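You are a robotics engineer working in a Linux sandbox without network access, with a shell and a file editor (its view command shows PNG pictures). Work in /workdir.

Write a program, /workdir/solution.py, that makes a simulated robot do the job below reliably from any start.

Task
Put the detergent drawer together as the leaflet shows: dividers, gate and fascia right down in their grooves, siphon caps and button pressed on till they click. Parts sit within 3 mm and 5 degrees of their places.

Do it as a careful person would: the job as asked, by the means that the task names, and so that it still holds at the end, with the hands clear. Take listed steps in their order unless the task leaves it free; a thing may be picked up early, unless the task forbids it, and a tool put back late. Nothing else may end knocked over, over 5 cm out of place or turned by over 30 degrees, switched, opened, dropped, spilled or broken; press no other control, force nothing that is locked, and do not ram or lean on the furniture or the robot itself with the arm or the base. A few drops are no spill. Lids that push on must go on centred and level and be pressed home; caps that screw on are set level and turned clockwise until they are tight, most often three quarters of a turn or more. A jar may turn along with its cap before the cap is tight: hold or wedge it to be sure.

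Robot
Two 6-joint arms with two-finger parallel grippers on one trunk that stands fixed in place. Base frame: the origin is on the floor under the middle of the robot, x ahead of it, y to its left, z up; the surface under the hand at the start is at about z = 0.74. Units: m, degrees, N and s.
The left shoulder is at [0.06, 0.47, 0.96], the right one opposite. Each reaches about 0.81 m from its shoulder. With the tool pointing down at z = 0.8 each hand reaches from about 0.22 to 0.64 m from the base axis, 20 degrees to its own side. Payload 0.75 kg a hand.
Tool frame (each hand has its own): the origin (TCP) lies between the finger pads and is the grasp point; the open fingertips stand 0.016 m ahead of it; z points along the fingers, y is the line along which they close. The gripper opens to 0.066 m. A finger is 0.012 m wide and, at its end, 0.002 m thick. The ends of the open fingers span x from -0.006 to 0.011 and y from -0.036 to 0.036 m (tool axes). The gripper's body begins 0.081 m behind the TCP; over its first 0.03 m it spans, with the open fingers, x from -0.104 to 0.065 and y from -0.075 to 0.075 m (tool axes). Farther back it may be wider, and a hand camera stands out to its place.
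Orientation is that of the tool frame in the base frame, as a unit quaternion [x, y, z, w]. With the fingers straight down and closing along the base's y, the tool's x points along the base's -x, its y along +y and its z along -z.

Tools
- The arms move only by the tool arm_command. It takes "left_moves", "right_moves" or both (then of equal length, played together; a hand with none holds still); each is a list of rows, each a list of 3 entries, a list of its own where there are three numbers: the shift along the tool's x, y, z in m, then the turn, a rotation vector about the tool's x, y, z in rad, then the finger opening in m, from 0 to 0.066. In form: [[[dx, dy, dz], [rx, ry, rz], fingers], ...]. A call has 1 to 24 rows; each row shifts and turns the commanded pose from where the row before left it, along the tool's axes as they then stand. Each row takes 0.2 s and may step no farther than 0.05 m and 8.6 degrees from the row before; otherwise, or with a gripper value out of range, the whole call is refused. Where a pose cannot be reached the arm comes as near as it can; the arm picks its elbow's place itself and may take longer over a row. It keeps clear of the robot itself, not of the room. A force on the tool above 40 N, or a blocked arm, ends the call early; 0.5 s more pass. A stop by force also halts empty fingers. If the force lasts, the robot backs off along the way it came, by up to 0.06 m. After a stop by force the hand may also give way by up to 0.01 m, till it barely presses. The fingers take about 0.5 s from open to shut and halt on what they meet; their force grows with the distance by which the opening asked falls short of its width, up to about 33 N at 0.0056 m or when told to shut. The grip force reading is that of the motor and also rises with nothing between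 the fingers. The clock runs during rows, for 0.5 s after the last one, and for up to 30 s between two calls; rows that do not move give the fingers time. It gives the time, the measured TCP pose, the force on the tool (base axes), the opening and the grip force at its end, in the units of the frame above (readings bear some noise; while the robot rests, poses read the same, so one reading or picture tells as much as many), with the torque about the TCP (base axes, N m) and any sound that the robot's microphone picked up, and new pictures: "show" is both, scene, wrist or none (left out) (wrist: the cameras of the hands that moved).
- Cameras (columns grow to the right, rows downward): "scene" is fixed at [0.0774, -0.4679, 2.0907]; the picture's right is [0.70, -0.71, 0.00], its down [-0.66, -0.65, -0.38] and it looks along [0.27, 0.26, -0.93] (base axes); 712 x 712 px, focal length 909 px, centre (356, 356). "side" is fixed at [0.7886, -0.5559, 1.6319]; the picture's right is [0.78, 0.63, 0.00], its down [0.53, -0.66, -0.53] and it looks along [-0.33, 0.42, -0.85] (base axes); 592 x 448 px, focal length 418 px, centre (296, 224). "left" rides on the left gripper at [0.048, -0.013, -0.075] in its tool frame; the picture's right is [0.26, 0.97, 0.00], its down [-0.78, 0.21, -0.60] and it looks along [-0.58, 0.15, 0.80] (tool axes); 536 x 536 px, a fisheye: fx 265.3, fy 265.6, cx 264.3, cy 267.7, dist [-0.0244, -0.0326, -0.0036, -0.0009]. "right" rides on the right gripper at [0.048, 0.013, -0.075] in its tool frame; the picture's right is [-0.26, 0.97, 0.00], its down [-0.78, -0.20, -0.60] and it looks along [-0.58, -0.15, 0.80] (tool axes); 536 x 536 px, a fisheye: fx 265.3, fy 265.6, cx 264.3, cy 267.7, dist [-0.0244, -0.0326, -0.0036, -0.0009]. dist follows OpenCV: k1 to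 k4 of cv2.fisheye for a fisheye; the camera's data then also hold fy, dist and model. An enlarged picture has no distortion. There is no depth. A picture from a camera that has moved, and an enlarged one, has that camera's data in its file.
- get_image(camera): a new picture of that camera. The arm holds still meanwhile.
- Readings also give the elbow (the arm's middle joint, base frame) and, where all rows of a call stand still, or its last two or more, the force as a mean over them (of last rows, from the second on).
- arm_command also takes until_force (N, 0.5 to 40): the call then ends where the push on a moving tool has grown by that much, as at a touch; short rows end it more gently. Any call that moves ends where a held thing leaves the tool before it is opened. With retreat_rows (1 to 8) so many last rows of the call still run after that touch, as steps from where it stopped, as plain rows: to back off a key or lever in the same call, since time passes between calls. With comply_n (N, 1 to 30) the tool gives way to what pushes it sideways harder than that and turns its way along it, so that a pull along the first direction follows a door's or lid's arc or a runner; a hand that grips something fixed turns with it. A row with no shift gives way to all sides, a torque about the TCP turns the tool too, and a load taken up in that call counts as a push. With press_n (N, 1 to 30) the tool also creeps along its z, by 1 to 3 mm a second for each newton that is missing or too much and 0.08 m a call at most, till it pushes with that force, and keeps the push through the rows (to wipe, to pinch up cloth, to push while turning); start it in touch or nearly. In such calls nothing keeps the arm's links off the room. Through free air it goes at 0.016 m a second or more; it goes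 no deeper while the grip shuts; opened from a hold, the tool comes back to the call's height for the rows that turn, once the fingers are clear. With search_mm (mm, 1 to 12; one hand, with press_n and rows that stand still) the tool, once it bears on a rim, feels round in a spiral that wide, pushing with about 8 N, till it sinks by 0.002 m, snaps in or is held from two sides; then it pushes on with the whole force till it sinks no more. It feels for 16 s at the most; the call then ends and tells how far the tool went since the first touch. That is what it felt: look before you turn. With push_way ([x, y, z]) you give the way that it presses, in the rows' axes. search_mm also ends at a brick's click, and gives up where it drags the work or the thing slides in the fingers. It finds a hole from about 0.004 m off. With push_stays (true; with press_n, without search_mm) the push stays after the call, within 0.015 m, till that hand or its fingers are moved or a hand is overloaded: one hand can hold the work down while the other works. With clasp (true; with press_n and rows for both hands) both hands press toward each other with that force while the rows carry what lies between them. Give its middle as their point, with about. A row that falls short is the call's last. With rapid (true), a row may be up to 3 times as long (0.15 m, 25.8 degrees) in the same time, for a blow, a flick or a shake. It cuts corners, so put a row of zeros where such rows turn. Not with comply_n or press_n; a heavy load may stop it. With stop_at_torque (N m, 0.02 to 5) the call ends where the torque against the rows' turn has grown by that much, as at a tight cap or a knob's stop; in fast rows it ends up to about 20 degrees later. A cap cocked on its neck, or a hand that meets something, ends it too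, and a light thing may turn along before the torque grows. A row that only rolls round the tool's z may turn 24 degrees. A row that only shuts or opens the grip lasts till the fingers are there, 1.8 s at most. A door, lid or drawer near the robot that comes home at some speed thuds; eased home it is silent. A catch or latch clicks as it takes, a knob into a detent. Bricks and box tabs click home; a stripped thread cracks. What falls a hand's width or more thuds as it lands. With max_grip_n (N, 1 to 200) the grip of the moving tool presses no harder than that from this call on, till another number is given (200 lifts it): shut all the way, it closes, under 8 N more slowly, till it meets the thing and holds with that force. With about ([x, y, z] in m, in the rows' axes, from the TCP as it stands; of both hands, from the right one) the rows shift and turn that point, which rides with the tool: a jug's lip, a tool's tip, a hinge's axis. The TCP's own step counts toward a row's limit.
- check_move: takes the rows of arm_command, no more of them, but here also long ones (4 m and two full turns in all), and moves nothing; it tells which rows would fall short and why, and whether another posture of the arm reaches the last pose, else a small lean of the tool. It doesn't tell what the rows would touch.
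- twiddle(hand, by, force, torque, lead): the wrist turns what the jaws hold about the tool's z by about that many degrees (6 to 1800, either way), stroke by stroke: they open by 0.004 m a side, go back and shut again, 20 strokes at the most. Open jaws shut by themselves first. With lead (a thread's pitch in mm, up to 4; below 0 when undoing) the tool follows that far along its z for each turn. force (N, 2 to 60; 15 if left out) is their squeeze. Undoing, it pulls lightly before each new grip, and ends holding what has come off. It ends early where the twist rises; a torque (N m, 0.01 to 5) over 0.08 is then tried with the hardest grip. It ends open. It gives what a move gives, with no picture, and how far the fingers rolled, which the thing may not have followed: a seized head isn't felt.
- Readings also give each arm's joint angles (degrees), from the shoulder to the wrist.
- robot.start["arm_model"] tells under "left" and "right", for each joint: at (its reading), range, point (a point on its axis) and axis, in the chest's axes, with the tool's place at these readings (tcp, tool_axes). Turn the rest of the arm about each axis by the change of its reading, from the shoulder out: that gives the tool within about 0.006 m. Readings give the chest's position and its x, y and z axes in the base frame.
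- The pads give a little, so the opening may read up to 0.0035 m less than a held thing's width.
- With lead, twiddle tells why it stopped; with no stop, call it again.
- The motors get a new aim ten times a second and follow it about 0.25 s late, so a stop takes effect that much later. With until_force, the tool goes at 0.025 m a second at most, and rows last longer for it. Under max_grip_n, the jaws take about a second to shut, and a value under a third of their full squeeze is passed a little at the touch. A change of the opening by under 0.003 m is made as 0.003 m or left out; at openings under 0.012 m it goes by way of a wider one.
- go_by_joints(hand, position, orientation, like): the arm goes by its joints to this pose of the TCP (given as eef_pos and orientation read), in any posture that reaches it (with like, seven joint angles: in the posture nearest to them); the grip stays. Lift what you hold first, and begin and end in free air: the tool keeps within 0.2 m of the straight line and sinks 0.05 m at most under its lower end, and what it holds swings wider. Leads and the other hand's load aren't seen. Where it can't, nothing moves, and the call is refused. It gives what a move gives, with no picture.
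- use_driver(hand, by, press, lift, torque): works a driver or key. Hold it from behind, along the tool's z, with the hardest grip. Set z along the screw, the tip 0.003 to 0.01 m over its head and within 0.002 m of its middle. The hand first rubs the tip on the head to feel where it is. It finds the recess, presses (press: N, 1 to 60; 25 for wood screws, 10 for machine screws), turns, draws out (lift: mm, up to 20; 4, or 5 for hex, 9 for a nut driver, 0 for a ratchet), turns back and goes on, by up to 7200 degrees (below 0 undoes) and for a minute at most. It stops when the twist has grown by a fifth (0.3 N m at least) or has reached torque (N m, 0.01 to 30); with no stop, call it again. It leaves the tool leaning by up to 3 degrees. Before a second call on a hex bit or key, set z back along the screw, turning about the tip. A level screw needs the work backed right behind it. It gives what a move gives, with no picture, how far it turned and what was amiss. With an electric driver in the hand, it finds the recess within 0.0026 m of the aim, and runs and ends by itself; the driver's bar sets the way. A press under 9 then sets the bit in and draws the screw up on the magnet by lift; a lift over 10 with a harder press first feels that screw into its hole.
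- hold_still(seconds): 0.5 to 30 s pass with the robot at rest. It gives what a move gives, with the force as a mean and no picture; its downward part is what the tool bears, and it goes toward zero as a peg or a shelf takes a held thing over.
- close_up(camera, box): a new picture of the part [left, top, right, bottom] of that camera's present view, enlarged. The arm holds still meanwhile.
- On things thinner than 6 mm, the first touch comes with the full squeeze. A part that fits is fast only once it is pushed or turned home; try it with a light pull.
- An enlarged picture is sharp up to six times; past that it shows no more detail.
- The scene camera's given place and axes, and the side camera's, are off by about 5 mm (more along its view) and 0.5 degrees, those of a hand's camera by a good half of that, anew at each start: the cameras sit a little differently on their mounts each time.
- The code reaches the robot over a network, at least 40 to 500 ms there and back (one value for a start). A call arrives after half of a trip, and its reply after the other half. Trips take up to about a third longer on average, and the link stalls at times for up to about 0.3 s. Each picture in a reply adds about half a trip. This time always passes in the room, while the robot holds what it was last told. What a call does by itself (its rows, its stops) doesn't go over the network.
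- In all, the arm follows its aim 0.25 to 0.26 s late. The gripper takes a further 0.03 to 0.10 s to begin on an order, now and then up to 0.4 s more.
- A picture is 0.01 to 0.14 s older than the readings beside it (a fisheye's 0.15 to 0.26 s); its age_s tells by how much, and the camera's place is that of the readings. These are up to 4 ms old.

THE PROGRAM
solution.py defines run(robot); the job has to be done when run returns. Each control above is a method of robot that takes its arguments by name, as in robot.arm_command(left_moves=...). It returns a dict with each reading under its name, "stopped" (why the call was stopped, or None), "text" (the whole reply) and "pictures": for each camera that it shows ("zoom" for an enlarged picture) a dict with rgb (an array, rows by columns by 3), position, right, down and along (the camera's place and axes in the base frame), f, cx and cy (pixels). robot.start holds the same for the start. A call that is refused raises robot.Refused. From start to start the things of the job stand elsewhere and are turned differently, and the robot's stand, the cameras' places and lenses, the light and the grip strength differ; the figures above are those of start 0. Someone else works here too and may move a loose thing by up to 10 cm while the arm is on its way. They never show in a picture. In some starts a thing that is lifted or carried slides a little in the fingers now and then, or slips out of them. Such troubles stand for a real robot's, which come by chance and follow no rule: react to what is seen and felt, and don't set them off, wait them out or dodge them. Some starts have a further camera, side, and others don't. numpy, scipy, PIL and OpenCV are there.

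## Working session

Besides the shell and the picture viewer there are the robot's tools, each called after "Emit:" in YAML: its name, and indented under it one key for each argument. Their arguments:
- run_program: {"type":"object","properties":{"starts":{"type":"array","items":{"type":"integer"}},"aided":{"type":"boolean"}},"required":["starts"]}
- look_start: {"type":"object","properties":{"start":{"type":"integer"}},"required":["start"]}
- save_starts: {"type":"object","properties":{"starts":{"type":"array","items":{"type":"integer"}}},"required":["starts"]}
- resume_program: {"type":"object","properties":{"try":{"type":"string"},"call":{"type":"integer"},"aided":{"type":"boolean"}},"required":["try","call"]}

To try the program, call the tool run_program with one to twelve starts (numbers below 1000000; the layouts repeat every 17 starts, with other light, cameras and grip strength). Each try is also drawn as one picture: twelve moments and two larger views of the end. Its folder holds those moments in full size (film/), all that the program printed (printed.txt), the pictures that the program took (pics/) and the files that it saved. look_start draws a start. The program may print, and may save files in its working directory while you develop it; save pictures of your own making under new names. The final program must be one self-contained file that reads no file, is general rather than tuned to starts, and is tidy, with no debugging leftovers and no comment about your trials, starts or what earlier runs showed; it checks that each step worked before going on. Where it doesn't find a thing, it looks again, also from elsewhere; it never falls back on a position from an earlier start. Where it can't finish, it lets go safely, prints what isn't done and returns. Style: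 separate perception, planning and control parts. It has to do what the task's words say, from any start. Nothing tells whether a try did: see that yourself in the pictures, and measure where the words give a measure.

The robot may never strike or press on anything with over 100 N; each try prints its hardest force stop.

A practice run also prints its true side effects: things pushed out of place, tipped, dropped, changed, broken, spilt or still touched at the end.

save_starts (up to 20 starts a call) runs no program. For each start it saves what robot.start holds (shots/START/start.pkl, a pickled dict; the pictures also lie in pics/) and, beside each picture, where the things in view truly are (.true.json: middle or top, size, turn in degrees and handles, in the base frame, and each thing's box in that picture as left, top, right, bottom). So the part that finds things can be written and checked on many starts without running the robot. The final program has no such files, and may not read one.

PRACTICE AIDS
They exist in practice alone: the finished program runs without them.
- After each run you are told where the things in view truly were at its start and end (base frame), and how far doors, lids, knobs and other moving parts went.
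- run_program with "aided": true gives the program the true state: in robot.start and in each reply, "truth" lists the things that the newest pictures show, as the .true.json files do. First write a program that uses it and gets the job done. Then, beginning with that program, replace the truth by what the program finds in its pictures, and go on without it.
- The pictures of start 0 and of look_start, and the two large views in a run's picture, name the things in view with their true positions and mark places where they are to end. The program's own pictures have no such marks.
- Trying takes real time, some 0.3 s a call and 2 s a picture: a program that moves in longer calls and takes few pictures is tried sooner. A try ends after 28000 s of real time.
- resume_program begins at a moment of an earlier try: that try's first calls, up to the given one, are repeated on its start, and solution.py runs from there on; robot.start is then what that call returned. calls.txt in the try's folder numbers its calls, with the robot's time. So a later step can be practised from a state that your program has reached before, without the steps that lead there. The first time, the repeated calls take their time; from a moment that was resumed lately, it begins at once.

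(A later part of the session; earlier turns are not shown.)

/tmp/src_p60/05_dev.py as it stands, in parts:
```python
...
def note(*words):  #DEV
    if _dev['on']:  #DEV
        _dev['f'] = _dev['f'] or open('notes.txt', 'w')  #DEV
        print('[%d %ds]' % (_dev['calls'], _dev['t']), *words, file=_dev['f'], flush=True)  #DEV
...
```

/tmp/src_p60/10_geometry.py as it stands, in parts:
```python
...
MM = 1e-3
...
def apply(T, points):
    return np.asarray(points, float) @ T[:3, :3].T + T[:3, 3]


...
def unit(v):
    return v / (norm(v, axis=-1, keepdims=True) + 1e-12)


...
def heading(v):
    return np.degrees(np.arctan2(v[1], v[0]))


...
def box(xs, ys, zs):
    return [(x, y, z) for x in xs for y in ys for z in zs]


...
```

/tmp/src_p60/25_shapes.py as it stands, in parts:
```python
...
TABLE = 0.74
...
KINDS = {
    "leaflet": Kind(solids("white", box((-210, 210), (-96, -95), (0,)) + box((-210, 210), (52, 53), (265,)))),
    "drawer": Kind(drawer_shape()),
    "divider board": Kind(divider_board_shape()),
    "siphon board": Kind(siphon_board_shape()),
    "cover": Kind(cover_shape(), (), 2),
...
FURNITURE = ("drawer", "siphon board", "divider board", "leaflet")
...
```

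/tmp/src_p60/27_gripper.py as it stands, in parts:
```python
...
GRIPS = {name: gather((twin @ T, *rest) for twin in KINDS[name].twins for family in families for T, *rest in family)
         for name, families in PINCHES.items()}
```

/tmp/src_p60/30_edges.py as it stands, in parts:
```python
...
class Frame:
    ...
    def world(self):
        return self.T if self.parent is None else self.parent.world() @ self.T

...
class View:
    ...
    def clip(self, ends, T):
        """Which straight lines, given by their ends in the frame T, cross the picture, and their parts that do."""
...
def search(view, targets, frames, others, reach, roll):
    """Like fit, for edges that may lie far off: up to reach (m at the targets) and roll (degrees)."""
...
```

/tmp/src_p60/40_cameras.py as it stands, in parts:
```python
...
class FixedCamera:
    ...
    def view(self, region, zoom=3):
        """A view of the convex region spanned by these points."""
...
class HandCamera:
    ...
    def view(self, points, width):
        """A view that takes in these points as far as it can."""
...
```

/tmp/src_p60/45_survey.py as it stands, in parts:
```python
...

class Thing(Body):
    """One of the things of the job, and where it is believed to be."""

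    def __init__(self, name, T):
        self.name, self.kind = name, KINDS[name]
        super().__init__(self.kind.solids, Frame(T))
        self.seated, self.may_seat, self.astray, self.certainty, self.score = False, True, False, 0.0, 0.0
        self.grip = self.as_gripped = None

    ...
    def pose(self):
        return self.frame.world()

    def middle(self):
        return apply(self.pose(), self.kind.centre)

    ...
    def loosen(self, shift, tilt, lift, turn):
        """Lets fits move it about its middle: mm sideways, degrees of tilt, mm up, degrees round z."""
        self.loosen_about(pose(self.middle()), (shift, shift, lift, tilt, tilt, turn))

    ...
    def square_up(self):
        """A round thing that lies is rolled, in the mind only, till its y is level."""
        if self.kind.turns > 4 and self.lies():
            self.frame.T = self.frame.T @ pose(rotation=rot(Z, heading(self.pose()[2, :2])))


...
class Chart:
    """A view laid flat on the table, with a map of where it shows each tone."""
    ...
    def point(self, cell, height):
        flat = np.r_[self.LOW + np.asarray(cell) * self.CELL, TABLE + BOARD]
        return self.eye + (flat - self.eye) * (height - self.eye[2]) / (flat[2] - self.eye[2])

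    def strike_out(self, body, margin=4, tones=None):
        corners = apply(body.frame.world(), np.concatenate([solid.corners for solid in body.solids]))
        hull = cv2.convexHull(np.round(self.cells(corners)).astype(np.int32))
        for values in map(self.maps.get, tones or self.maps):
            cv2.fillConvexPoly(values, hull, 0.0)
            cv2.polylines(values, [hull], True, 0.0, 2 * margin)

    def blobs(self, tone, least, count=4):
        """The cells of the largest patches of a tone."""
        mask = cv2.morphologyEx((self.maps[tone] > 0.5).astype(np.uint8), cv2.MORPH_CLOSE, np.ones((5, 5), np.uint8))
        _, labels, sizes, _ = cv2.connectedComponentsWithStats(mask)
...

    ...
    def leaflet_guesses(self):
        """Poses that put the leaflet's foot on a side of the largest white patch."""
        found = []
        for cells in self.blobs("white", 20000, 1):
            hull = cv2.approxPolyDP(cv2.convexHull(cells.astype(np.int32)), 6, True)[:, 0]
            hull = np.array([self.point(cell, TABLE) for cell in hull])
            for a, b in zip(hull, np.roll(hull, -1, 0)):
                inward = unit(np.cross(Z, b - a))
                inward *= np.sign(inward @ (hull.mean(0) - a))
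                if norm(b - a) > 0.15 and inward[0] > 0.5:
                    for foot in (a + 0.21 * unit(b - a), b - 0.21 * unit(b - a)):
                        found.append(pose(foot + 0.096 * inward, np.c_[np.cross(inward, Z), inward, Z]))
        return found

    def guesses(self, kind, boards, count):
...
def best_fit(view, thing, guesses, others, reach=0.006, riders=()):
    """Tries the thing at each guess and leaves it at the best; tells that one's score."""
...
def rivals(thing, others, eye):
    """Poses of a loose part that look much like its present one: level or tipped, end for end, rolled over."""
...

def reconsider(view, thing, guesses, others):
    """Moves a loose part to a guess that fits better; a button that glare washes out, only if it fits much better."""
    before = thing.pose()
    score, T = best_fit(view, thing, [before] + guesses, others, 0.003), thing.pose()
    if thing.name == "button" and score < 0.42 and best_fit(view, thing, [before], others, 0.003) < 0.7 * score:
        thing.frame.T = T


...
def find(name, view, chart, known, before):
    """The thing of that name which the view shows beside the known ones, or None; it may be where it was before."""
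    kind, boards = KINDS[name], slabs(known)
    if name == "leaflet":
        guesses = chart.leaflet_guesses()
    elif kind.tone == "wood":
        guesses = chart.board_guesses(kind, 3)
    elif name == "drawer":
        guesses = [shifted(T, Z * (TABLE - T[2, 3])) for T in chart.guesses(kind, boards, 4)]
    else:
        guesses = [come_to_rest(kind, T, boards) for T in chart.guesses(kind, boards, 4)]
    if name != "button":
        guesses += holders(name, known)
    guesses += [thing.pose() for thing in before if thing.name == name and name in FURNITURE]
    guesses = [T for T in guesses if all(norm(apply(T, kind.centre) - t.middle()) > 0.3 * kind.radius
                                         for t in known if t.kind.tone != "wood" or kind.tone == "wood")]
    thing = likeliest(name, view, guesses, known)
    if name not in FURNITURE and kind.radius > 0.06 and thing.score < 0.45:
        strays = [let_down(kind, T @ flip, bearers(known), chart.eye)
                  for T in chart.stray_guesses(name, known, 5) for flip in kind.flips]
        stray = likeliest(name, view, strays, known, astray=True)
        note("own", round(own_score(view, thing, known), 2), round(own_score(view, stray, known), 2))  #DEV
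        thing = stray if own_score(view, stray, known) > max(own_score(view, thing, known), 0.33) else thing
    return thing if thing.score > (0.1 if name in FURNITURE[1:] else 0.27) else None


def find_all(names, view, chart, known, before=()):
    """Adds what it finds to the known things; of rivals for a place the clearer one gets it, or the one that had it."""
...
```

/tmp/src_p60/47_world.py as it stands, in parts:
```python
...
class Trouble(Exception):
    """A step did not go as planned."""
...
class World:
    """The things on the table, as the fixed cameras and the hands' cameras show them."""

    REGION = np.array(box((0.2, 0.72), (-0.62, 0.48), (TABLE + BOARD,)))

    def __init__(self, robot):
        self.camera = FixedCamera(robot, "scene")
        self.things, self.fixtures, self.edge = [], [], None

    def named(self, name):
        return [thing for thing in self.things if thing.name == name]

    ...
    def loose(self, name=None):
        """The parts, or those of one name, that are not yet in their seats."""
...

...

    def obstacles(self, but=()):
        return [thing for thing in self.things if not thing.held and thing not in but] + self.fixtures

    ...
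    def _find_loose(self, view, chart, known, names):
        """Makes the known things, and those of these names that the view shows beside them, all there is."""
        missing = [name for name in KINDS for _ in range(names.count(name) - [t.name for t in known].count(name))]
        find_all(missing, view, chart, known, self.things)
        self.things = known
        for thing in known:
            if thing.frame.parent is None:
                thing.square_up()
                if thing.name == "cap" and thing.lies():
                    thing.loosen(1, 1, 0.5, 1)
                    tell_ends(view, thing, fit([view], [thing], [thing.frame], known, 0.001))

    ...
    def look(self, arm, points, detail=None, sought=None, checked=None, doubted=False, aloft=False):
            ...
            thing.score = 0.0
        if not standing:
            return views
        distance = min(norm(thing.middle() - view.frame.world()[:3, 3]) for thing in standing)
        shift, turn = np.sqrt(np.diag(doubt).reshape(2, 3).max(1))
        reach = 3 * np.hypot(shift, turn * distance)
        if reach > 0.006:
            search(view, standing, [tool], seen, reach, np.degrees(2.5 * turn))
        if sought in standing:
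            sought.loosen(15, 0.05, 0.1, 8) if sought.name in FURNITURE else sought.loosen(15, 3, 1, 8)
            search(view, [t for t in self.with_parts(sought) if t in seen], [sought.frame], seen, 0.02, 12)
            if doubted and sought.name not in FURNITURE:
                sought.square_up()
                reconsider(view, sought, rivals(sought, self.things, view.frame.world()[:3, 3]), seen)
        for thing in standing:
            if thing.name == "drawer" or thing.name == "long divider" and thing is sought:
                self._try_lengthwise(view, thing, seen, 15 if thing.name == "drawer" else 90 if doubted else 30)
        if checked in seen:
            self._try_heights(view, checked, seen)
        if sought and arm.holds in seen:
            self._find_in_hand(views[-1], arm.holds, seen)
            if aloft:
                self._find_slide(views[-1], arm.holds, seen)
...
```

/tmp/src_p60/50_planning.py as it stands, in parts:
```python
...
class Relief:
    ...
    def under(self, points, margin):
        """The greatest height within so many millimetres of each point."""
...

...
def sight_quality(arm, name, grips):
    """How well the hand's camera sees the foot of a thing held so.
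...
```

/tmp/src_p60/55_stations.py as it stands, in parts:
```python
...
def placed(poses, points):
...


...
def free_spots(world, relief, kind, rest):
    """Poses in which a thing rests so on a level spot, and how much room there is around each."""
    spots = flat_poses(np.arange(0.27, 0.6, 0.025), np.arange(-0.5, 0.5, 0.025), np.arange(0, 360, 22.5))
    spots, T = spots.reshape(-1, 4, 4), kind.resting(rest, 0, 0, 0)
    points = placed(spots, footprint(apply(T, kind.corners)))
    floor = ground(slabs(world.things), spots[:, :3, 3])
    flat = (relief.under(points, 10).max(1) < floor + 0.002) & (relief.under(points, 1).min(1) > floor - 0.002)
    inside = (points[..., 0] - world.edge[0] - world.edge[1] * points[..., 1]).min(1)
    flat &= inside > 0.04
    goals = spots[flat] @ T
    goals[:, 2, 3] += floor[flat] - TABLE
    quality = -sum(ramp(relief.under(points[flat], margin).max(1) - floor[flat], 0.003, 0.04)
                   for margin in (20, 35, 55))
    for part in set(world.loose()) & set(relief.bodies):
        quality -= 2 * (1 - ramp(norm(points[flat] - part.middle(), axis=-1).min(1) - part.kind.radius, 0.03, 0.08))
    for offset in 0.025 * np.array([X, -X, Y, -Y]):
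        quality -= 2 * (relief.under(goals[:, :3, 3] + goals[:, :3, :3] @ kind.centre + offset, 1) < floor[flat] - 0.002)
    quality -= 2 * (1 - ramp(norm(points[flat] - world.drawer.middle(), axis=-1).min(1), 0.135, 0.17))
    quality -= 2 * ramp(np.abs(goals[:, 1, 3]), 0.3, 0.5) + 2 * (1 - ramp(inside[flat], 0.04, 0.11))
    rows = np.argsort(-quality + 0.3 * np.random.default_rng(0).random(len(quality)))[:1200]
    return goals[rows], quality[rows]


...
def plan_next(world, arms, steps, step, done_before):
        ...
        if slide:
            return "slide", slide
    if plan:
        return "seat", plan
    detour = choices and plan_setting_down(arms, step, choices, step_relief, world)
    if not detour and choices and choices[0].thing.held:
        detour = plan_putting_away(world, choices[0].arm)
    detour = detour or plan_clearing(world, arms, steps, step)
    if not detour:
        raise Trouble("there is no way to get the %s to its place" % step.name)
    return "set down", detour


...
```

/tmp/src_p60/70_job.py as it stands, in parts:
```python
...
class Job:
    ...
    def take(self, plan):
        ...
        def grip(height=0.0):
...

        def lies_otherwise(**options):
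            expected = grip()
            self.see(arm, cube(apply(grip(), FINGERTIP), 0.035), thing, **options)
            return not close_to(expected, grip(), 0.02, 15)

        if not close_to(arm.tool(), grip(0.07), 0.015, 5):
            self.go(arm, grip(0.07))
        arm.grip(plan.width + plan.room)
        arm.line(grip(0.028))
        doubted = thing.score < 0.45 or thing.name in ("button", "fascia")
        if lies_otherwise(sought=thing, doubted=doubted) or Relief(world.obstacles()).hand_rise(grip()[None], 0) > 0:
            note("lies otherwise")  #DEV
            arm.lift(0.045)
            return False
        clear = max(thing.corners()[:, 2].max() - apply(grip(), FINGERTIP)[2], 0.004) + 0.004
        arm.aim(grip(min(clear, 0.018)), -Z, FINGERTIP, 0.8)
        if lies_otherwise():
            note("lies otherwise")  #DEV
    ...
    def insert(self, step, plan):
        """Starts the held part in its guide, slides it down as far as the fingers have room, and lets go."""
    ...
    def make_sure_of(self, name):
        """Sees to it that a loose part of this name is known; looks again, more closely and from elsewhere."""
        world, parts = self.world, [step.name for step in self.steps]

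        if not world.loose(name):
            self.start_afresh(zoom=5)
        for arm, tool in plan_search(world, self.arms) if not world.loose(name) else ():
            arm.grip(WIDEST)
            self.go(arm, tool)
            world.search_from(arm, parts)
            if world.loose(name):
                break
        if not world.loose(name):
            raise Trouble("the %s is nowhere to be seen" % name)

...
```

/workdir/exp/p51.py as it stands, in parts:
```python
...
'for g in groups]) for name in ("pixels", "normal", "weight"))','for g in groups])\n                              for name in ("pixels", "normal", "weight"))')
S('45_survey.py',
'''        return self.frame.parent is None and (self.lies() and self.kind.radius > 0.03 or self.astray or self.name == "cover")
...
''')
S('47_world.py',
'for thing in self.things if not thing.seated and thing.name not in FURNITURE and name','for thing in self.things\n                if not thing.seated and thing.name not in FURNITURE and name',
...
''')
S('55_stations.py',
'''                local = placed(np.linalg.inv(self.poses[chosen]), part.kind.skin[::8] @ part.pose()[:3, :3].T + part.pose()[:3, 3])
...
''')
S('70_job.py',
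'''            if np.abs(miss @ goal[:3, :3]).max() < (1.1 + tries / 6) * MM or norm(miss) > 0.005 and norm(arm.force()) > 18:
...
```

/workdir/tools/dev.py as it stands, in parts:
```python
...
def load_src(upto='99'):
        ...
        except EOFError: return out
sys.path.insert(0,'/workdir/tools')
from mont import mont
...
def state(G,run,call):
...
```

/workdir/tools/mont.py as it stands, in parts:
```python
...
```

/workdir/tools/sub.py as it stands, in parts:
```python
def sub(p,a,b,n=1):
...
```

View /workdir/view/a.png

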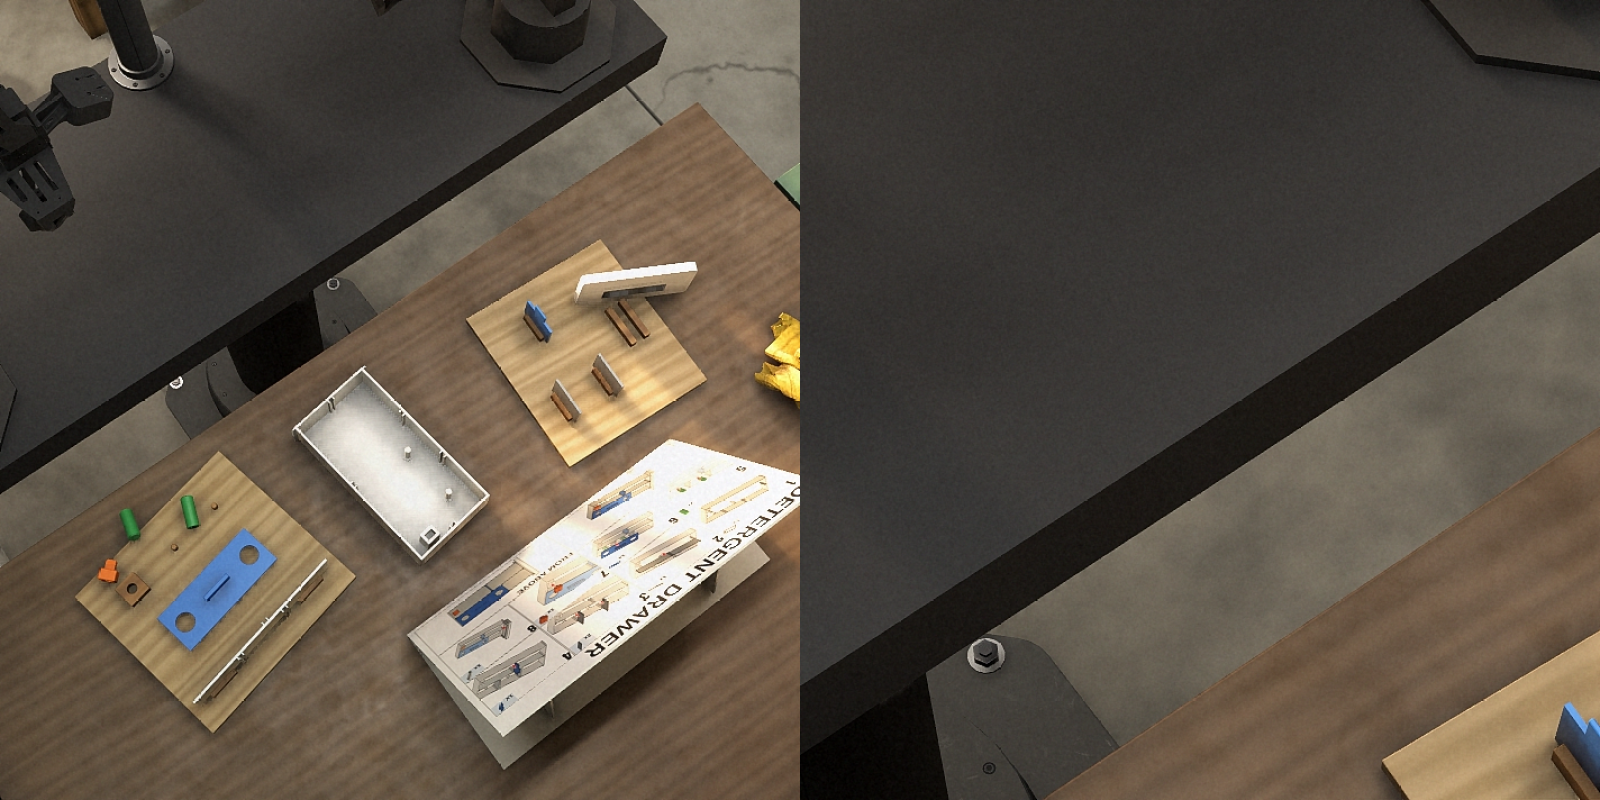

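```bash
cd /workdir; export OMP_NUM_THREADS=1 OPENBLAS_NUM_THREADS=1; ls runs/067_start196/state*; cat > /tmp/x.py <<'E'
_lg=Chart.leaflet_guesses
def lg(self):
    g=_lg(self)
    for T in g: print('guess',T[:3,3].round(3),round(heading(T[:3,0])))
    im=np.dstack([self.maps['white'],self.maps['grey'],np.clip(self.light/3+0.5,0,1)])
    cv2.imwrite('/workdir/view/a.png',(im*255).astype(np.uint8))
    for c in self.blobs('white',20000,1): print(np.array([self.point(x,TABLE) for x in cv2.approxPolyDP(cv2.convexHull(c.astype(np.int32)), 6, True)[:, 0]]).round(3))
    return g
Chart.leaflet_guesses=lg
E
python3 exp/ld2.py 067_start196 93 106 "$(cat /tmp/x.py)" | cut -c1-200 | head -50; grep -n "leaflet" src/25_shapes.py
```

```text
runs/067_start196/state021.pkl
runs/067_start196/state048.pkl
runs/067_start196/state061.pkl
runs/067_start196/state062.pkl
runs/067_start196/state081.pkl
runs/067_start196/state092.pkl
runs/067_start196/state093.pkl
runs/067_start196/state105.pkl
runs/067_start196/state120.pkl
runs/067_start196/state135.pkl
runs/067_start196/state167.pkl
runs/067_start196/state180.pkl
runs/067_start196/state181.pkl
runs/067_start196/state221.pkl
runs/067_start196/state232.pkl
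runs/067_start196/state233.pkl
runs/067_start196/state258.pkl
runs/067_start196/state276.pkl
runs/067_start196/state288.pkl
runs/067_start196/state332.pkl
runs/067_start196/state347.pkl
runs/067_start196/state360.pkl
runs/067_start196/state380.pkl
runs/067_start196/state391.pkl
runs/067_start196/state392.pkl
runs/067_start196/state411.pkl
runs/067_start196/state665.pkl
runs/067_start196/state708.pkl
runs/067_start196/state732.pkl
runs/067_start196/state745.pkl
runs/067_start196/state764.pkl
runs/067_start196/state780.pkl
runs/067_start196/state781.pkl
[105 0s] find siphon board 0.77 [ 0.42 -0.31  0.75] [0. 0. 1.]
[105 0s] find divider board 0.63 [0.44 0.25 0.75] [ 0. -0.  1.]
guess [0.63 0.17 0.74] -142
guess [0.83 0.32 0.74] -142
guess [0.69 0.06 0.74] -91
guess [0.7  0.15 0.74] -91
[[ 0.61 -0.15  0.74]
 [ 0.8  -0.15  0.74]
 [ 0.8   0.27  0.74]
 [ 0.76  0.34  0.74]
 [ 0.73  0.37  0.74]
 [ 0.6   0.27  0.74]
 [ 0.6  -0.06  0.74]]
[105 0s] find leaflet 0.37 [0.81 0.34 0.87] [-0. -0.  1.]
[105 0s] find cover 0.79 [ 0.43 -0.31  0.76] [-0. -0.  1.]
[105 0s] find gate 0.63 [0.38 0.22 0.78] [ 0.   -0.02  1.  ]
[105 0s] find cap 0.8 [ 0.33 -0.29  0.76] [-1.    0.01  0.01]
[105 0s] find cap 0.63 [ 0.3  -0.36  0.75] [-0.94  0.17  0.29]
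[105 0s] find button 0.6 [ 0.33 -0.41  0.76] [-1.   -0.01 -0.05]
[105 0s] find fascia 0.6 [0.41 0.35 0.78] [-0. -0.  1.]
[105 0s] find short divider 0.53 [ 0.77 -0.13  0.74] [ 0.  1. -0.]
[105 0s] cap end 40 0.91 0.53 0.41 0.31 0.31
[105 0s] survey [('drawer', np.float64(0.76)), ('long divider', np.float64(0.65)), ('short divider', np.float64(0.55)), ('siphon board', np.float64(0.77)), ('divider board', np.float64(0.63)), ('leafl
[105 0s] next short divider None -inf best -inf
[105 0s] TROUBLE there is no way to get the short divider to its place
there is no way to get the short divider to its place
stop at 107 close_up
121:    "leaflet": Kind(solids("white", box((-210, 210), (-96, -95), (0,)) + box((-210, 210), (52, 53), (265,)))),
135:FURNITURE = ("drawer", "siphon board", "divider board", "leaflet")
159:    """One step of the leaflet: a part, its seat in the drawer, and the approaches to choose from.
170:def leaflet_steps():
```

View /workdir/view/a.png

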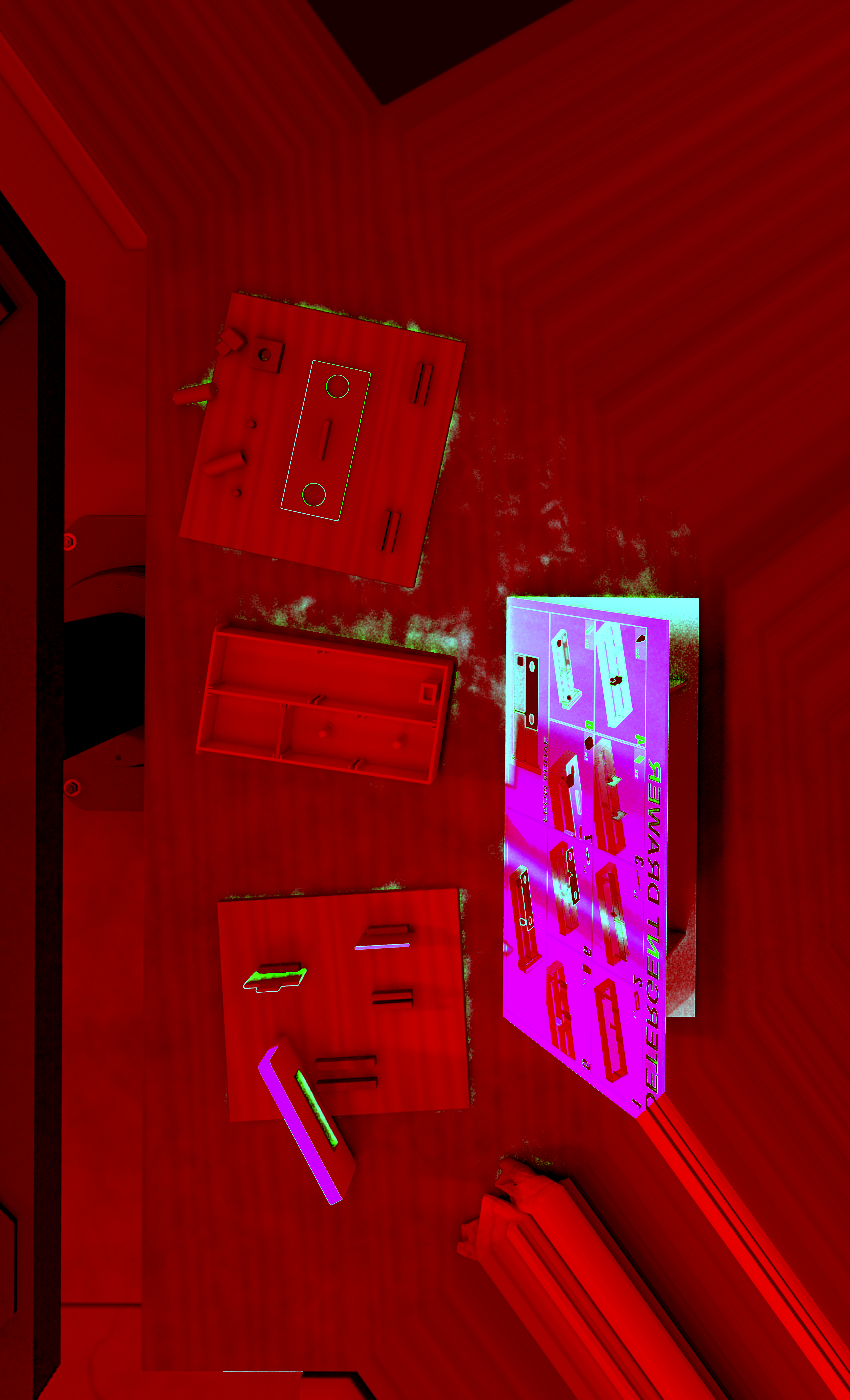

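```bash
cd /workdir; export OMP_NUM_THREADS=1 OPENBLAS_NUM_THREADS=1; cat > /tmp/p61.py <<'E'
import sys; sys.path.insert(0,'/workdir/tools')
from sub import sub
sub('45_survey.py','''        """Poses that put the leaflet's foot on a side of the largest white patch."""
        found = []
        for cells in self.blobs("white", 20000, 1):
            hull = cv2.approxPolyDP(cv2.convexHull(cells.astype(np.int32)), 6, True)[:, 0]
            hull = np.array([self.point(cell, TABLE) for cell in hull])
''','''        """Poses that put the leaflet's foot on a side of the largest white patch, and cover the most of that."""
        found = []
        for cells in self.blobs("white", 20000, 1):
            patch = cv2.approxPolyDP(cv2.convexHull(np.float32(cells)), 6, True)
            hull = np.array([self.point(cell, TABLE) for cell in patch[:, 0]])
''')
sub('45_survey.py','''                        found.append(pose(foot + 0.096 * inward, np.c_[np.cross(inward, Z), inward, Z]))
        return found
''','''                        T = pose(foot + 0.096 * inward, np.c_[np.cross(inward, Z), inward, Z])
                        outline = cv2.convexHull(np.float32(self.cells(apply(T, KINDS["leaflet"].corners))))
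                        found.append((cv2.intersectConvexConvex(outline, patch)[0], T))
        note("leaflet", [(round(a), T[:2, 3]) for a, T in found])  #DEV
        return [T for area, T in found if area >= 0.9 * max(area for area, _ in found)]
''')
sub('45_survey.py','''    guesses += [thing.pose() for thing in before if thing.name == name and name in FURNITURE]
''','''    guesses += [thing.pose() for thing in before if thing.name == name and name in FURNITURE]
    guesses = [T for T in guesses if name in FURNITURE or apply(T, kind.centre)[0] < FARTHEST]
''')
sub('45_survey.py','''class Thing(Body):''','''FARTHEST = 0.72


class Thing(Body):''')
sub('45_survey.py','''def reconsider(view, thing, guesses, others):
    """Moves a loose part to a guess that fits better; a button that glare washes out, only if it fits much better."""
    before = thing.pose()
    score, T = best_fit(view, thing, [before] + guesses, others, 0.003), thing.pose()
''','''def reconsider(view, thing, before, others):
    """Moves a loose part to a like pose that fits better; a button washed out by glare, only if that is clear."""
    thing.square_up()
    guesses = [thing.pose()] + rivals(thing, others, view.frame.world()[:3, 3])
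    score, T = best_fit(view, thing, guesses, others, 0.003), thing.pose()
''')
sub('47_world.py','''        if sought in standing:
            sought.loosen(15, 0.05''','''        if sought in standing:
            before = sought.pose()
            sought.loosen(15, 0.05''')
sub('47_world.py','''                sought.square_up()
                reconsider(view, sought, rivals(sought, self.things, view.frame.world()[:3, 3]), seen)
''','''                reconsider(view, sought, before, seen)
''')
sub('47_world.py','box((0.2, 0.72), (-0.62','box((0.2, FARTHEST), (-0.62')
sub('47_world.py','''        self.things, self.fixtures, self.edge = [], [], None
''','''        self.things, self.fixtures, self.letdowns, self.edge = [], [], [], None
''')
sub('47_world.py','''    def obstacles(self, but=()):''','''    def distrust(self, thing):
        """Notes that a small part could not be had where it was seen; the second time it is taken for a mirage."""
        if thing.kind.radius < 0.05 and not thing.held:
            self.letdowns.append(Thing(thing.name, thing.pose()))

    def obstacles(self, but=()):''')
sub('47_world.py','''        find_all(missing, view, chart, known, self.things)
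''','''        for a, b in itertools.combinations(self.letdowns, 2):
            if a.name == b.name and norm(a.middle() - b.middle()) < 0.015:
                chart.strike_out(b, 15, (b.kind.tone,))
        find_all(missing, view, chart, known, self.things)
''')
sub('70_job.py','''            arm.grip(plan.width + plan.room)
            raise Trouble("the fingers missed''','''            arm.grip(plan.width + plan.room)
            world.distrust(thing)
            raise Trouble("the fingers missed''')
sub('55_stations.py','''    if not detour:
        raise Trouble("there is no way''','''    if not detour:
        for thing in world.loose(step.name):
            world.distrust(thing)
        raise Trouble("there is no way''')
sub('70_job.py','''        if not world.loose(name):
            raise Trouble("the %s is nowhere''','''        if not world.loose(name):
            world.letdowns.clear()
            raise Trouble("the %s is nowhere''')
sub('55_stations.py','''    for offset in 0.025 * np.array([X, -X, Y, -Y]):
        quality -= 2 * (relief.under(goals[:, :3, 3] + goals[:, :3, :3] @ kind.centre + offset, 1) < floor[flat] - 0.002)
''','''    middles = goals[:, :3, 3] + goals[:, :3, :3] @ kind.centre
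    for offset in 0.025 * np.array([X, -X, Y, -Y]):
        quality -= 2 * (relief.under(middles + offset, 1) < floor[flat] - 0.002)
    quality -= 4 * (kind.tone == "orange") * (floor[flat] > TABLE + 0.002)
''')
sub('55_stations.py','''    """Poses in which a thing rests so on a level spot, and how much room there is around each."""''','''    """Poses in which a thing rests so on a level spot, and how good each is; orange shows poorly on a board."""''')
E
python3 /tmp/p61.py; grep -n "def restore" -A22 src/05_dev.py; python3 - <<'E'
import sys; sys.path.insert(0,'tools')
from dev import *
G=load_src()
print({k:round(v.radius,3) for k,v in G['KINDS'].items()})
E
python3 tools/tries.py 06 | tail -80 | cut -c1-150
```

```text
45:def restore(robot, path):  #DEV
46-    class U(_pickle.Unpickler):  #DEV
47-        def persistent_load(s, p):  #DEV
48-            return robot if p[0] == 'robot' else globals().get(p[1], Job) if p[0] == 'class' else KINDS[p[1]] if p[0] == 'kind' else KINDS[p[1]].solids  #DEV
49-    job, extra, _dev['calls'], _dev['n'] = U(open(path, 'rb')).load()  #DEV
50-    return job, extra  #DEV
{'leaflet': np.float64(0.259), 'drawer': np.float64(0.133), 'divider board': np.float64(0.163), 'siphon board': np.float64(0.174), 'cover': np.float64(0.081), 'gate': np.float64(0.038), 'cap': np.float64(0.022), 'button': np.float64(0.017), 'fascia': np.float64(0.081), 'long divider': np.float64(0.114), 'short divider': np.float64(0.034)}
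060_start158 [1, 1] 518 ['the short divider sticks in its holder']
061_start158 [1] 317 []
062_start159 [1, 1, 1, 3, 1, 1, 1, 1, 1] 1427 ['the fascia is not where it was', 'the fascia is not where it was', 'the fascia is not where it was']
062_start160 [1, 1, 1, 1, 1, 1, 1, 1, 1] 1044 []
062_start161 [1, 1, 1, 1, 1, 1, 1, 1, 1] 1025 ['the button is not where it was']
062_start162 [1, 1, 1, 1, 1, 1, 2, 2, 1] 1121 []
062_start163 [1, 1, 1, 1, 1, 1, 1, 1, 1] 790 []
062_start164 [1, 1, 1, 1, 1, 1, 1, 1, 1] 920 []
062_start165 [1, 1, 1, 1, 1, 1, 1, 1, 1] 1043 []
062_start166 [1, 1, 1, 1, 1, 1, 1, 1, 1] 1111 ['the cover is not where it was']
063_start167 [1, 1, 1, 2, 1, 1, 1, 1, 1] 1094 []
063_start168 [1, 1, 1, 1, 2, 1, 1, 1, 1] 1508 ['the drawer is not where it was', 'the cap is not where it was', 'the right arm was stopped: stopped in
063_start169 [1, 1, 1, 1, 1, 1, 1, 2, 1] 1383 []
063_start170 [1, 1, 1, 1, 1, 1, 1, 1, 1] 1226 []
063_start171 [1, 1, 1, 1, 1, 1, 1, 1, 1] 1178 []
063_start172 [1, 1, 1, 1, 1, 1, 1, 1, 1] 1027 ['the right arm was stopped: stopped in row 13 (right hand): the']
063_start173 [1, 1, 1, 2, 1] 1774 ['the cap is not where it was', 'the cap is nowhere to be seen', 'the cap is nowhere to be seen', 'the cap is nowher
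063_start174 [1, 1, 1, 1, 1, 1, 1, 1, 1] 1112 []
064_start173 [1, 1, 1, 2, 1] 1793 ['the cap is not where it was', 'the cap is nowhere to be seen', 'the cap is nowhere to be seen', 'the cap is nowher
064_start175 [1, 1, 1, 1, 1, 1, 1, 1, 1] 1106 []
064_start176 [1, 1, 1, 1, 1, 1, 1, 1, 1] 1040 ['the cap is not where it was']
064_start177 [1, 1, 1, 1, 1, 1, 1, 1, 1] 1168 []
064_start178 [1, 1, 1, 1, 1, 9, 1, 1, 1] 1274 ['the cap does not enter its guide']
064_start179 [1, 1, 1, 1, 1, 1, 1, 9, 1] 1346 ['there is no way to get the short divider to its place', 'the cover is not where it was', 'the button d
064_start180 [1, 1, 1, 1, 1, 1, 1, 1, 1] 988 []
064_start181 [1, 1, 1, 1, 1, 1, 1, 1, 1] 947 []
065_start173 [] 418 ['there is no way to get the long divider to its place', 'there is no way to get the long divider to its place', 'there is no way 
065_start182 [25, 1, 1, 1, 1, 1, 1, 1, 1] 1992 ['the long divider does not enter its guide', 'the long divider does not enter its guide', 'the long di
065_start183 [1, 1, 1, 1, 1, 1, 1, 1] 1421 ['the right arm was stopped: stopped in row 7 (right hand): the ', 'the button does not get to its place', 
065_start184 [1, 1, 1, 1, 1, 1, 1, 1, 2] 1236 ['the fingers do not get to the short divider']
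065_start185 [1, 1, 1, 1, 1, 1, 1, 1, 1] 1094 ['the fingers missed the fascia']
065_start186 [1, 1, 1, 1, 1] 1752 ['the cap is not where it was', 'the cap is nowhere to be seen', 'the cap is nowhere to be seen', 'the cap is nowher
065_start187 [1, 1, 1, 1, 1, 1, 1, 1, 2] 1171 []
065_start190 [1, 1, 1, 1, 1, 1, 1, 1, 1] 1052 []
066_start173 [1, 1, 1, 1, 1, 1, 1, 1, 1] 1030 []
066_start186 [1, 1, 1, 1, 1, 2, 1, 1, 1] 977 []
066_start188 [1, 1, 1, 1, 2, 1, 1, 1, 1] 983 []
066_start189 [1, 1, 1, 1, 1, 1, 1, 1, 2] 998 ['the cap is not where it was']
066_start191 [1, 1, 1, 1, 1, 1, 1, 1, 1] 997 []
066_start192 [1, 1, 1, 1, 1, 1, 1, 1, 1] 1294 []
066_start201 [1, 1, 1, 1, 1, 1, 1, 1, 1] 1185 ['the fascia is not where it was']
066_start203 [1, 1, 1, 1, 1, 1, 1, 2, 1] 1333 ['the right arm does not reach so far']
067_start193 [1, 1, 1, 1, 1, 1, 1, 1, 1] 966 ['the cover is not where it was']
067_start194 [1, 1, 1, 1, 1, 1, 1, 1, 1] 1067 []
067_start195 [1, 1, 1, 1, 1, 1, 1, 1, 1] 1046 ['the short divider is not where it was', 'the cap is not where it was']
067_start196 [1, 1, 1, 1, 1, 1, 1, 9, 1] 1742 ['there is no way to get the short divider to its place', 'there is no way to get the short divider to i
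067_start197 [1, 1, 1, 2, 1, 1, 1, 2, 1] 946 []
067_start198 [1, 1, 1, 1, 1, 1, 1, 1, 2] 915 []
067_start199 [1, 1, 1, 1, 1, 1, 1, 1, 1] 958 []
067_start200 [1, 1, 1, 1, 9, 1, 1] 2429 ['the cap does not enter its guide', 'the button is not where it was', 'the fingers missed the button', 'the f
short divider [(1, 97)]
long divider [(1, 46), (25, 1)]
gate [(1, 42), (2, 4), (3, 1)]
cap [(1, 86), (2, 3), (9, 2)]
cover [(1, 42), (2, 1)]
button [(1, 37), (2, 4), (9, 2)]
fascia [(1, 39), (2, 4)]
```

```bash
cd /workdir; cat > exp/q1.py <<'E'
import glob,re,sys
rows=[]
for f in sorted(glob.glob('runs/05[5-9]*/notes.txt')+glob.glob('runs/06*/notes.txt')):
    cur=None
    for l in open(f):
        m=re.search(r'take (cap|button) (\w+) (\S+) lean (\S+) \[(.*?)\]',l)
        if m: cur=[f.split('/')[1],m[1],m[2],float(m[3]),float(m[4]),m[5].split(),0,'']
        elif re.search(r'\] take ',l): cur=None
        elif cur and re.search(r'\] try \d',l):
            cur[6]+=1
            if cur[6]==1: rows.append(cur)
for r in sorted(rows,key=lambda r:r[3])[:60]: print(r)
print([r for r in rows if r[6]>2])
E
python3 exp/q1.py | cut -c1-900; grep -n "def sight_quality" -A16 src/50_planning.py
```

```text
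['067_start196', 'cap', 'right', -12.8, 30.0, ['10.93', '-0.', '32.08'], 1, '']
['067_start198', 'cap', 'right', -11.27, 35.0, ['9.52', '2.55', '37.92'], 1, '']
['062_start164', 'cap', 'right', -10.73, 34.0, ['9.52', '2.55', '37.92'], 1, '']
['063_start169', 'cap', 'right', -9.64, 45.0, ['11.17', '-0.', '36.21'], 1, '']
['057_start152', 'cap', 'right', -8.6, 45.0, ['9.76', '0.', '34.8'], 1, '']
['067_start200', 'cap', 'right', -7.95, 39.0, ['8.61', '-0.', '39.14'], 8, '']
['064_start179', 'button', 'right', -7.87, 34.0, ['-16.96', '0.', '25.09'], 8, '']
['067_start196', 'button', 'right', -7.86, 33.0, ['-16.96', '0.', '25.09'], 8, '']
['064_start178', 'cap', 'right', -7.46, 32.0, ['9.86', '-0.', '37.92'], 1, '']
['063_start168', 'cap', 'right', -7.44, 31.0, ['8.13', '0.', '36.92'], 1, '']
['062_start164', 'cap', 'right', -7.2, 29.0, ['8.13', '-0.', '36.92'], 1, '']
['057_start147', 'button', 'right', -7.05, 47.0, ['-14.87', '0.', '28.76'], 1, '']
['057_start156', 'cap', 'right', -7.02, 42.0, ['8.61', '-0.', '39.14'], 1, '']
['066_start203', 'cap', 'right', -6.86, 39.0, ['8.61', '-0.', '39.14'], 1, '']
['067_start198', 'cap', 'right', -6.76, 29.0, ['8.13', '-0.', '36.92'], 1, '']
['057_start155', 'button', 'right', -6.72, 47.0, ['-14.87', '0.', '28.76'], 1, '']
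['066_start189', 'button', 'right', -6.71, 46.0, ['-14.87', '0.', '28.76'], 1, '']
['057_start153', 'cap', 'right', -6.63, 30.0, ['9.86', '-0.', '37.92'], 2, '']
['056_start147', 'cap', 'right', -6.6, 29.0, ['8.13', '0.', '36.92'], 1, '']
['063_start170', 'button', 'right', -6.46, 39.0, ['-16.03', '0.', '26.99'], 1, '']
['062_start162', 'button', 'right', -6.41, 38.0, ['-16.03', '0.', '26.99'], 2, '']
['064_start177', 'button', 'right', -6.39, 37.0, ['-16.03', '0.', '26.99'], 1, '']
['062_start160', 'button', 'right', -6.38, 39.0, ['-16.03', '0.', '26.99'], 1, '']
['067_start198', 'button', 'right', -6.38, 41.0, ['-16.03', '0.', '26.99'], 1, '']
['065_start183', 'button', 'right', -6.36, 38.0, ['-16.03', '0.', '26.99'], 1, '']
['056_start147', 'button', 'right', -6.33, 40.0, ['-16.03', '0.', '26.99'], 1, '']
['067_start194', 'button', 'right', -6.32, 37.0, ['-16.03', '0.', '26.99'], 1, '']
['063_start172', 'button', 'right', -6.3, 39.0, ['-16.03', '0.', '26.99'], 1, '']
['065_start187', 'button', 'right', -6.24, 39.0, ['-9.01', '0.', '30.44'], 1, '']
['057_start147', 'cap', 'right', -6.15, 29.0, ['8.13', '0.', '36.92'], 1, '']
['062_start160', 'cap', 'right', -6.1, 30.0, ['8.13', '0.', '36.92'], 1, '']
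['065_start183', 'cap', 'right', -6.01, 39.0, ['7.02', '-0.', '37.92'], 1, '']
['067_start194', 'cap', 'right', -5.99, 31.0, ['8.13', '0.', '36.92'], 1, '']
['064_start179', 'button', 'right', -5.97, 37.0, ['-9.01', '0.', '30.44'], 1, '']
['057_start153', 'button', 'right', -5.89, 33.0, ['-10.29', '0.', '29.17'], 1, '']
['066_start188', 'button', 'right', -5.89, 38.0, ['0.', '7.42', '29.22'], 1, '']
['065_start186', 'cap', 'right', -5.86, 40.0, ['7.02', '0.', '37.92'], 1, '']
['064_start181', 'cap', 'right', -5.84, 31.0, ['8.13', '-0.', '36.92'], 1, '']
['064_start176', 'cap', 'right', -5.68, 38.0, ['7.02', '0.', '37.92'], 1, '']
['057_start156', 'cap', 'right', -5.6, 42.0, ['8.61', '-0.', '39.14'], 1, '']
['064_start181', 'button', 'right', -5.6, 34.0, ['-10.29', '0.', '29.17'], 1, '']
['057_start154', 'cap', 'right', -5.59, 38.0, ['7.02', '-0.', '37.92'], 1, '']
['062_start166', 'cap', 'right', -5.57, 38.0, ['7.02', '0.', '37.92'], 1, '']
['064_start177', 'cap', 'right', -5.52, 30.0, ['8.13', '0.', '36.92'], 1, '']
['064_start180', 'button', 'right', -5.42, 39.0, ['-9.01', '0.', '30.44'], 1, '']
['055_start150', 'cap', 'right', -5.4, 37.0, ['8.61', '0.', '39.14'], 1, '']
['063_start167', 'cap', 'right', -5.39, 38.0, ['8.61', '0.', '39.14'], 1, '']
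['067_start200', 'cap', 'left', -5.35, 31.0, ['8.13', '0.', '36.92'], 1, '']
['055_start144', 'cap', 'right', -5.3, 44.0, ['5.8', '0.', '38.76'], 1, '']
['063_start171', 'cap', 'right', -5.3, 45.0, ['5.8', '0.', '38.76'], 1, '']
['067_start195', 'cap', 'right', -5.3, 45.0, ['5.8', '0.', '38.76'], 1, '']
['055_start149', 'cap', 'right', -5.23, 38.0, ['7.02', '-0.', '37.92'], 1, '']
['065_start184', 'cap', 'right', -5.15, 37.0, ['8.61', '0.', '39.14'], 1, '']
['062_start165', 'cap', 'right', -5.08, 37.0, ['7.02', '-0.', '37.92'], 1, '']
['057_start153', 'cap', 'right', -5.02, 36.0, ['7.02', '-0.', '37.92'], 1, '']
['067_start193', 'button', 'right', -4.9, 38.0, ['-7.42', '0.', '29.22'], 1, '']
['057_start147', 'cap', 'right', -4.82, 31.0, ['8.13', '0.', '36.92'], 1, '']
['066_start191', 'button', 'right', -4.82, 31.0, ['-8.56', '0.', '28.17'], 1, '']
['062_start164', 'button', 'right', -4.64, 33.0, ['-10.29', '0.', '29.17'], 1, '']
['055_start146', 'button', 'right', -4.56, 38.0, ['-9.01', '0.', '30.44'], 1, '']
[['064_start178', 'cap', 'right', -3.77, 33.0, ['8.13', '-0.', '36.92'], 8, ''], ['064_start179', 'button', 'right', -7.87, 34.0, ['-16.96', '0.', '25.09'], 8, ''], ['067_start196', 'button', 'right', -7.86, 33.0, ['-16.96', '0.', '25.09'], 8, ''], ['067_start200', 'cap', 'right', -7.95, 39.0, ['8.61', '-0.', '39.14'], 8, '']]
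122:def sight_quality(arm, name, grips):
123-    """How well the hand's camera sees the foot of a thing held so.
124-
125-    The fascia hides its channels from the front, and the button its stem from above.
126-    """
127-    kind = KINDS[name]
128-    foot = kind.corners[kind.corners[:, 2] < kind.corners[:, 2].min() + 0.007]
129-    points = (foot - grips.poses[:, None, :3, 3]) @ grips.poses[:, :3, :3]
130-    eye, axis = arm.camera.nominal[:3, 3], arm.camera.nominal[:3, 2]
131-    rays = unit(points - eye)
132-    ahead = np.cross(rays, FINGERTIP + 0.005 * X - eye)[..., 1] < 0
133-    angle = np.where(ahead, np.degrees(np.arccos(rays @ axis)), 90).min(1)
134-    seen_from = placed(grips.poses, eye[None])[:, 0]
135-    hidden = {"fascia": 6 * (seen_from[:, 0] < -0.006), "button": 1.5 * ramp(unit(seen_from)[:, 2], 0.8, 0.92)}
136-    return np.where(grips.seats, -4 * ramp(angle, 35, 60) - hidden.get(name, 0), -np.inf)
137-
138-
```

```bash
cd /workdir; export OMP_NUM_THREADS=1 OPENBLAS_NUM_THREADS=1; cat > /tmp/y.py <<'E'
import sys; sys.path.insert(0,'tools')
from dev import *
G=load_src();globals().update({k:v for k,v in G.items() if k[:2]!='__'})
J=state(G,'runs/067_start196',392)
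J=J[0] if isinstance(J,tuple) else J
g=GRIPS['button'];arm=J.arms[1]
q=sight_quality(arm,'button',g)
sf=unit(placed(g.poses,arm.camera.nominal[:3,3][None])[:,0])
seen=set()
for k in range(len(q)):
    p=(g.poses[k,:3,3]/MM).round(1)
    if q[k]>-np.inf and p[0]<-6 and abs(p[1])<0.1: print(p,g.poses[k,:3,2].round(2),g.poses[k,:3,0].round(2),sf[k].round(2),q[k].round(1))
E
python3 /tmp/y.py | head -70
```

```text
Traceback (most recent call last):
  File "/tmp/y.py", line 4, in <module>
    J=state(G,'runs/067_start196',392)
  File "/workdir/tools/dev.py", line 56, in state
    return G['restore'](R(),'/workdir/runs/%s/state%03d.pkl'%(run,call))
           ~~~~~~~~~~~~^^^^^^^^^^^^^^^^^^^^^^^^^^^^^^^^^^^^^^^^^^^^^^^^^
  File "/workdir/src/05_dev.py", line 49, in restore
    job, extra, _dev['calls'], _dev['n'] = U(open(path, 'rb')).load()  #DEV
                                             ~~~~^^^^^^^^^^^^
FileNotFoundError: [Errno 2] No such file or directory: '/workdir/runs/runs/067_start196/state392.pkl'
```

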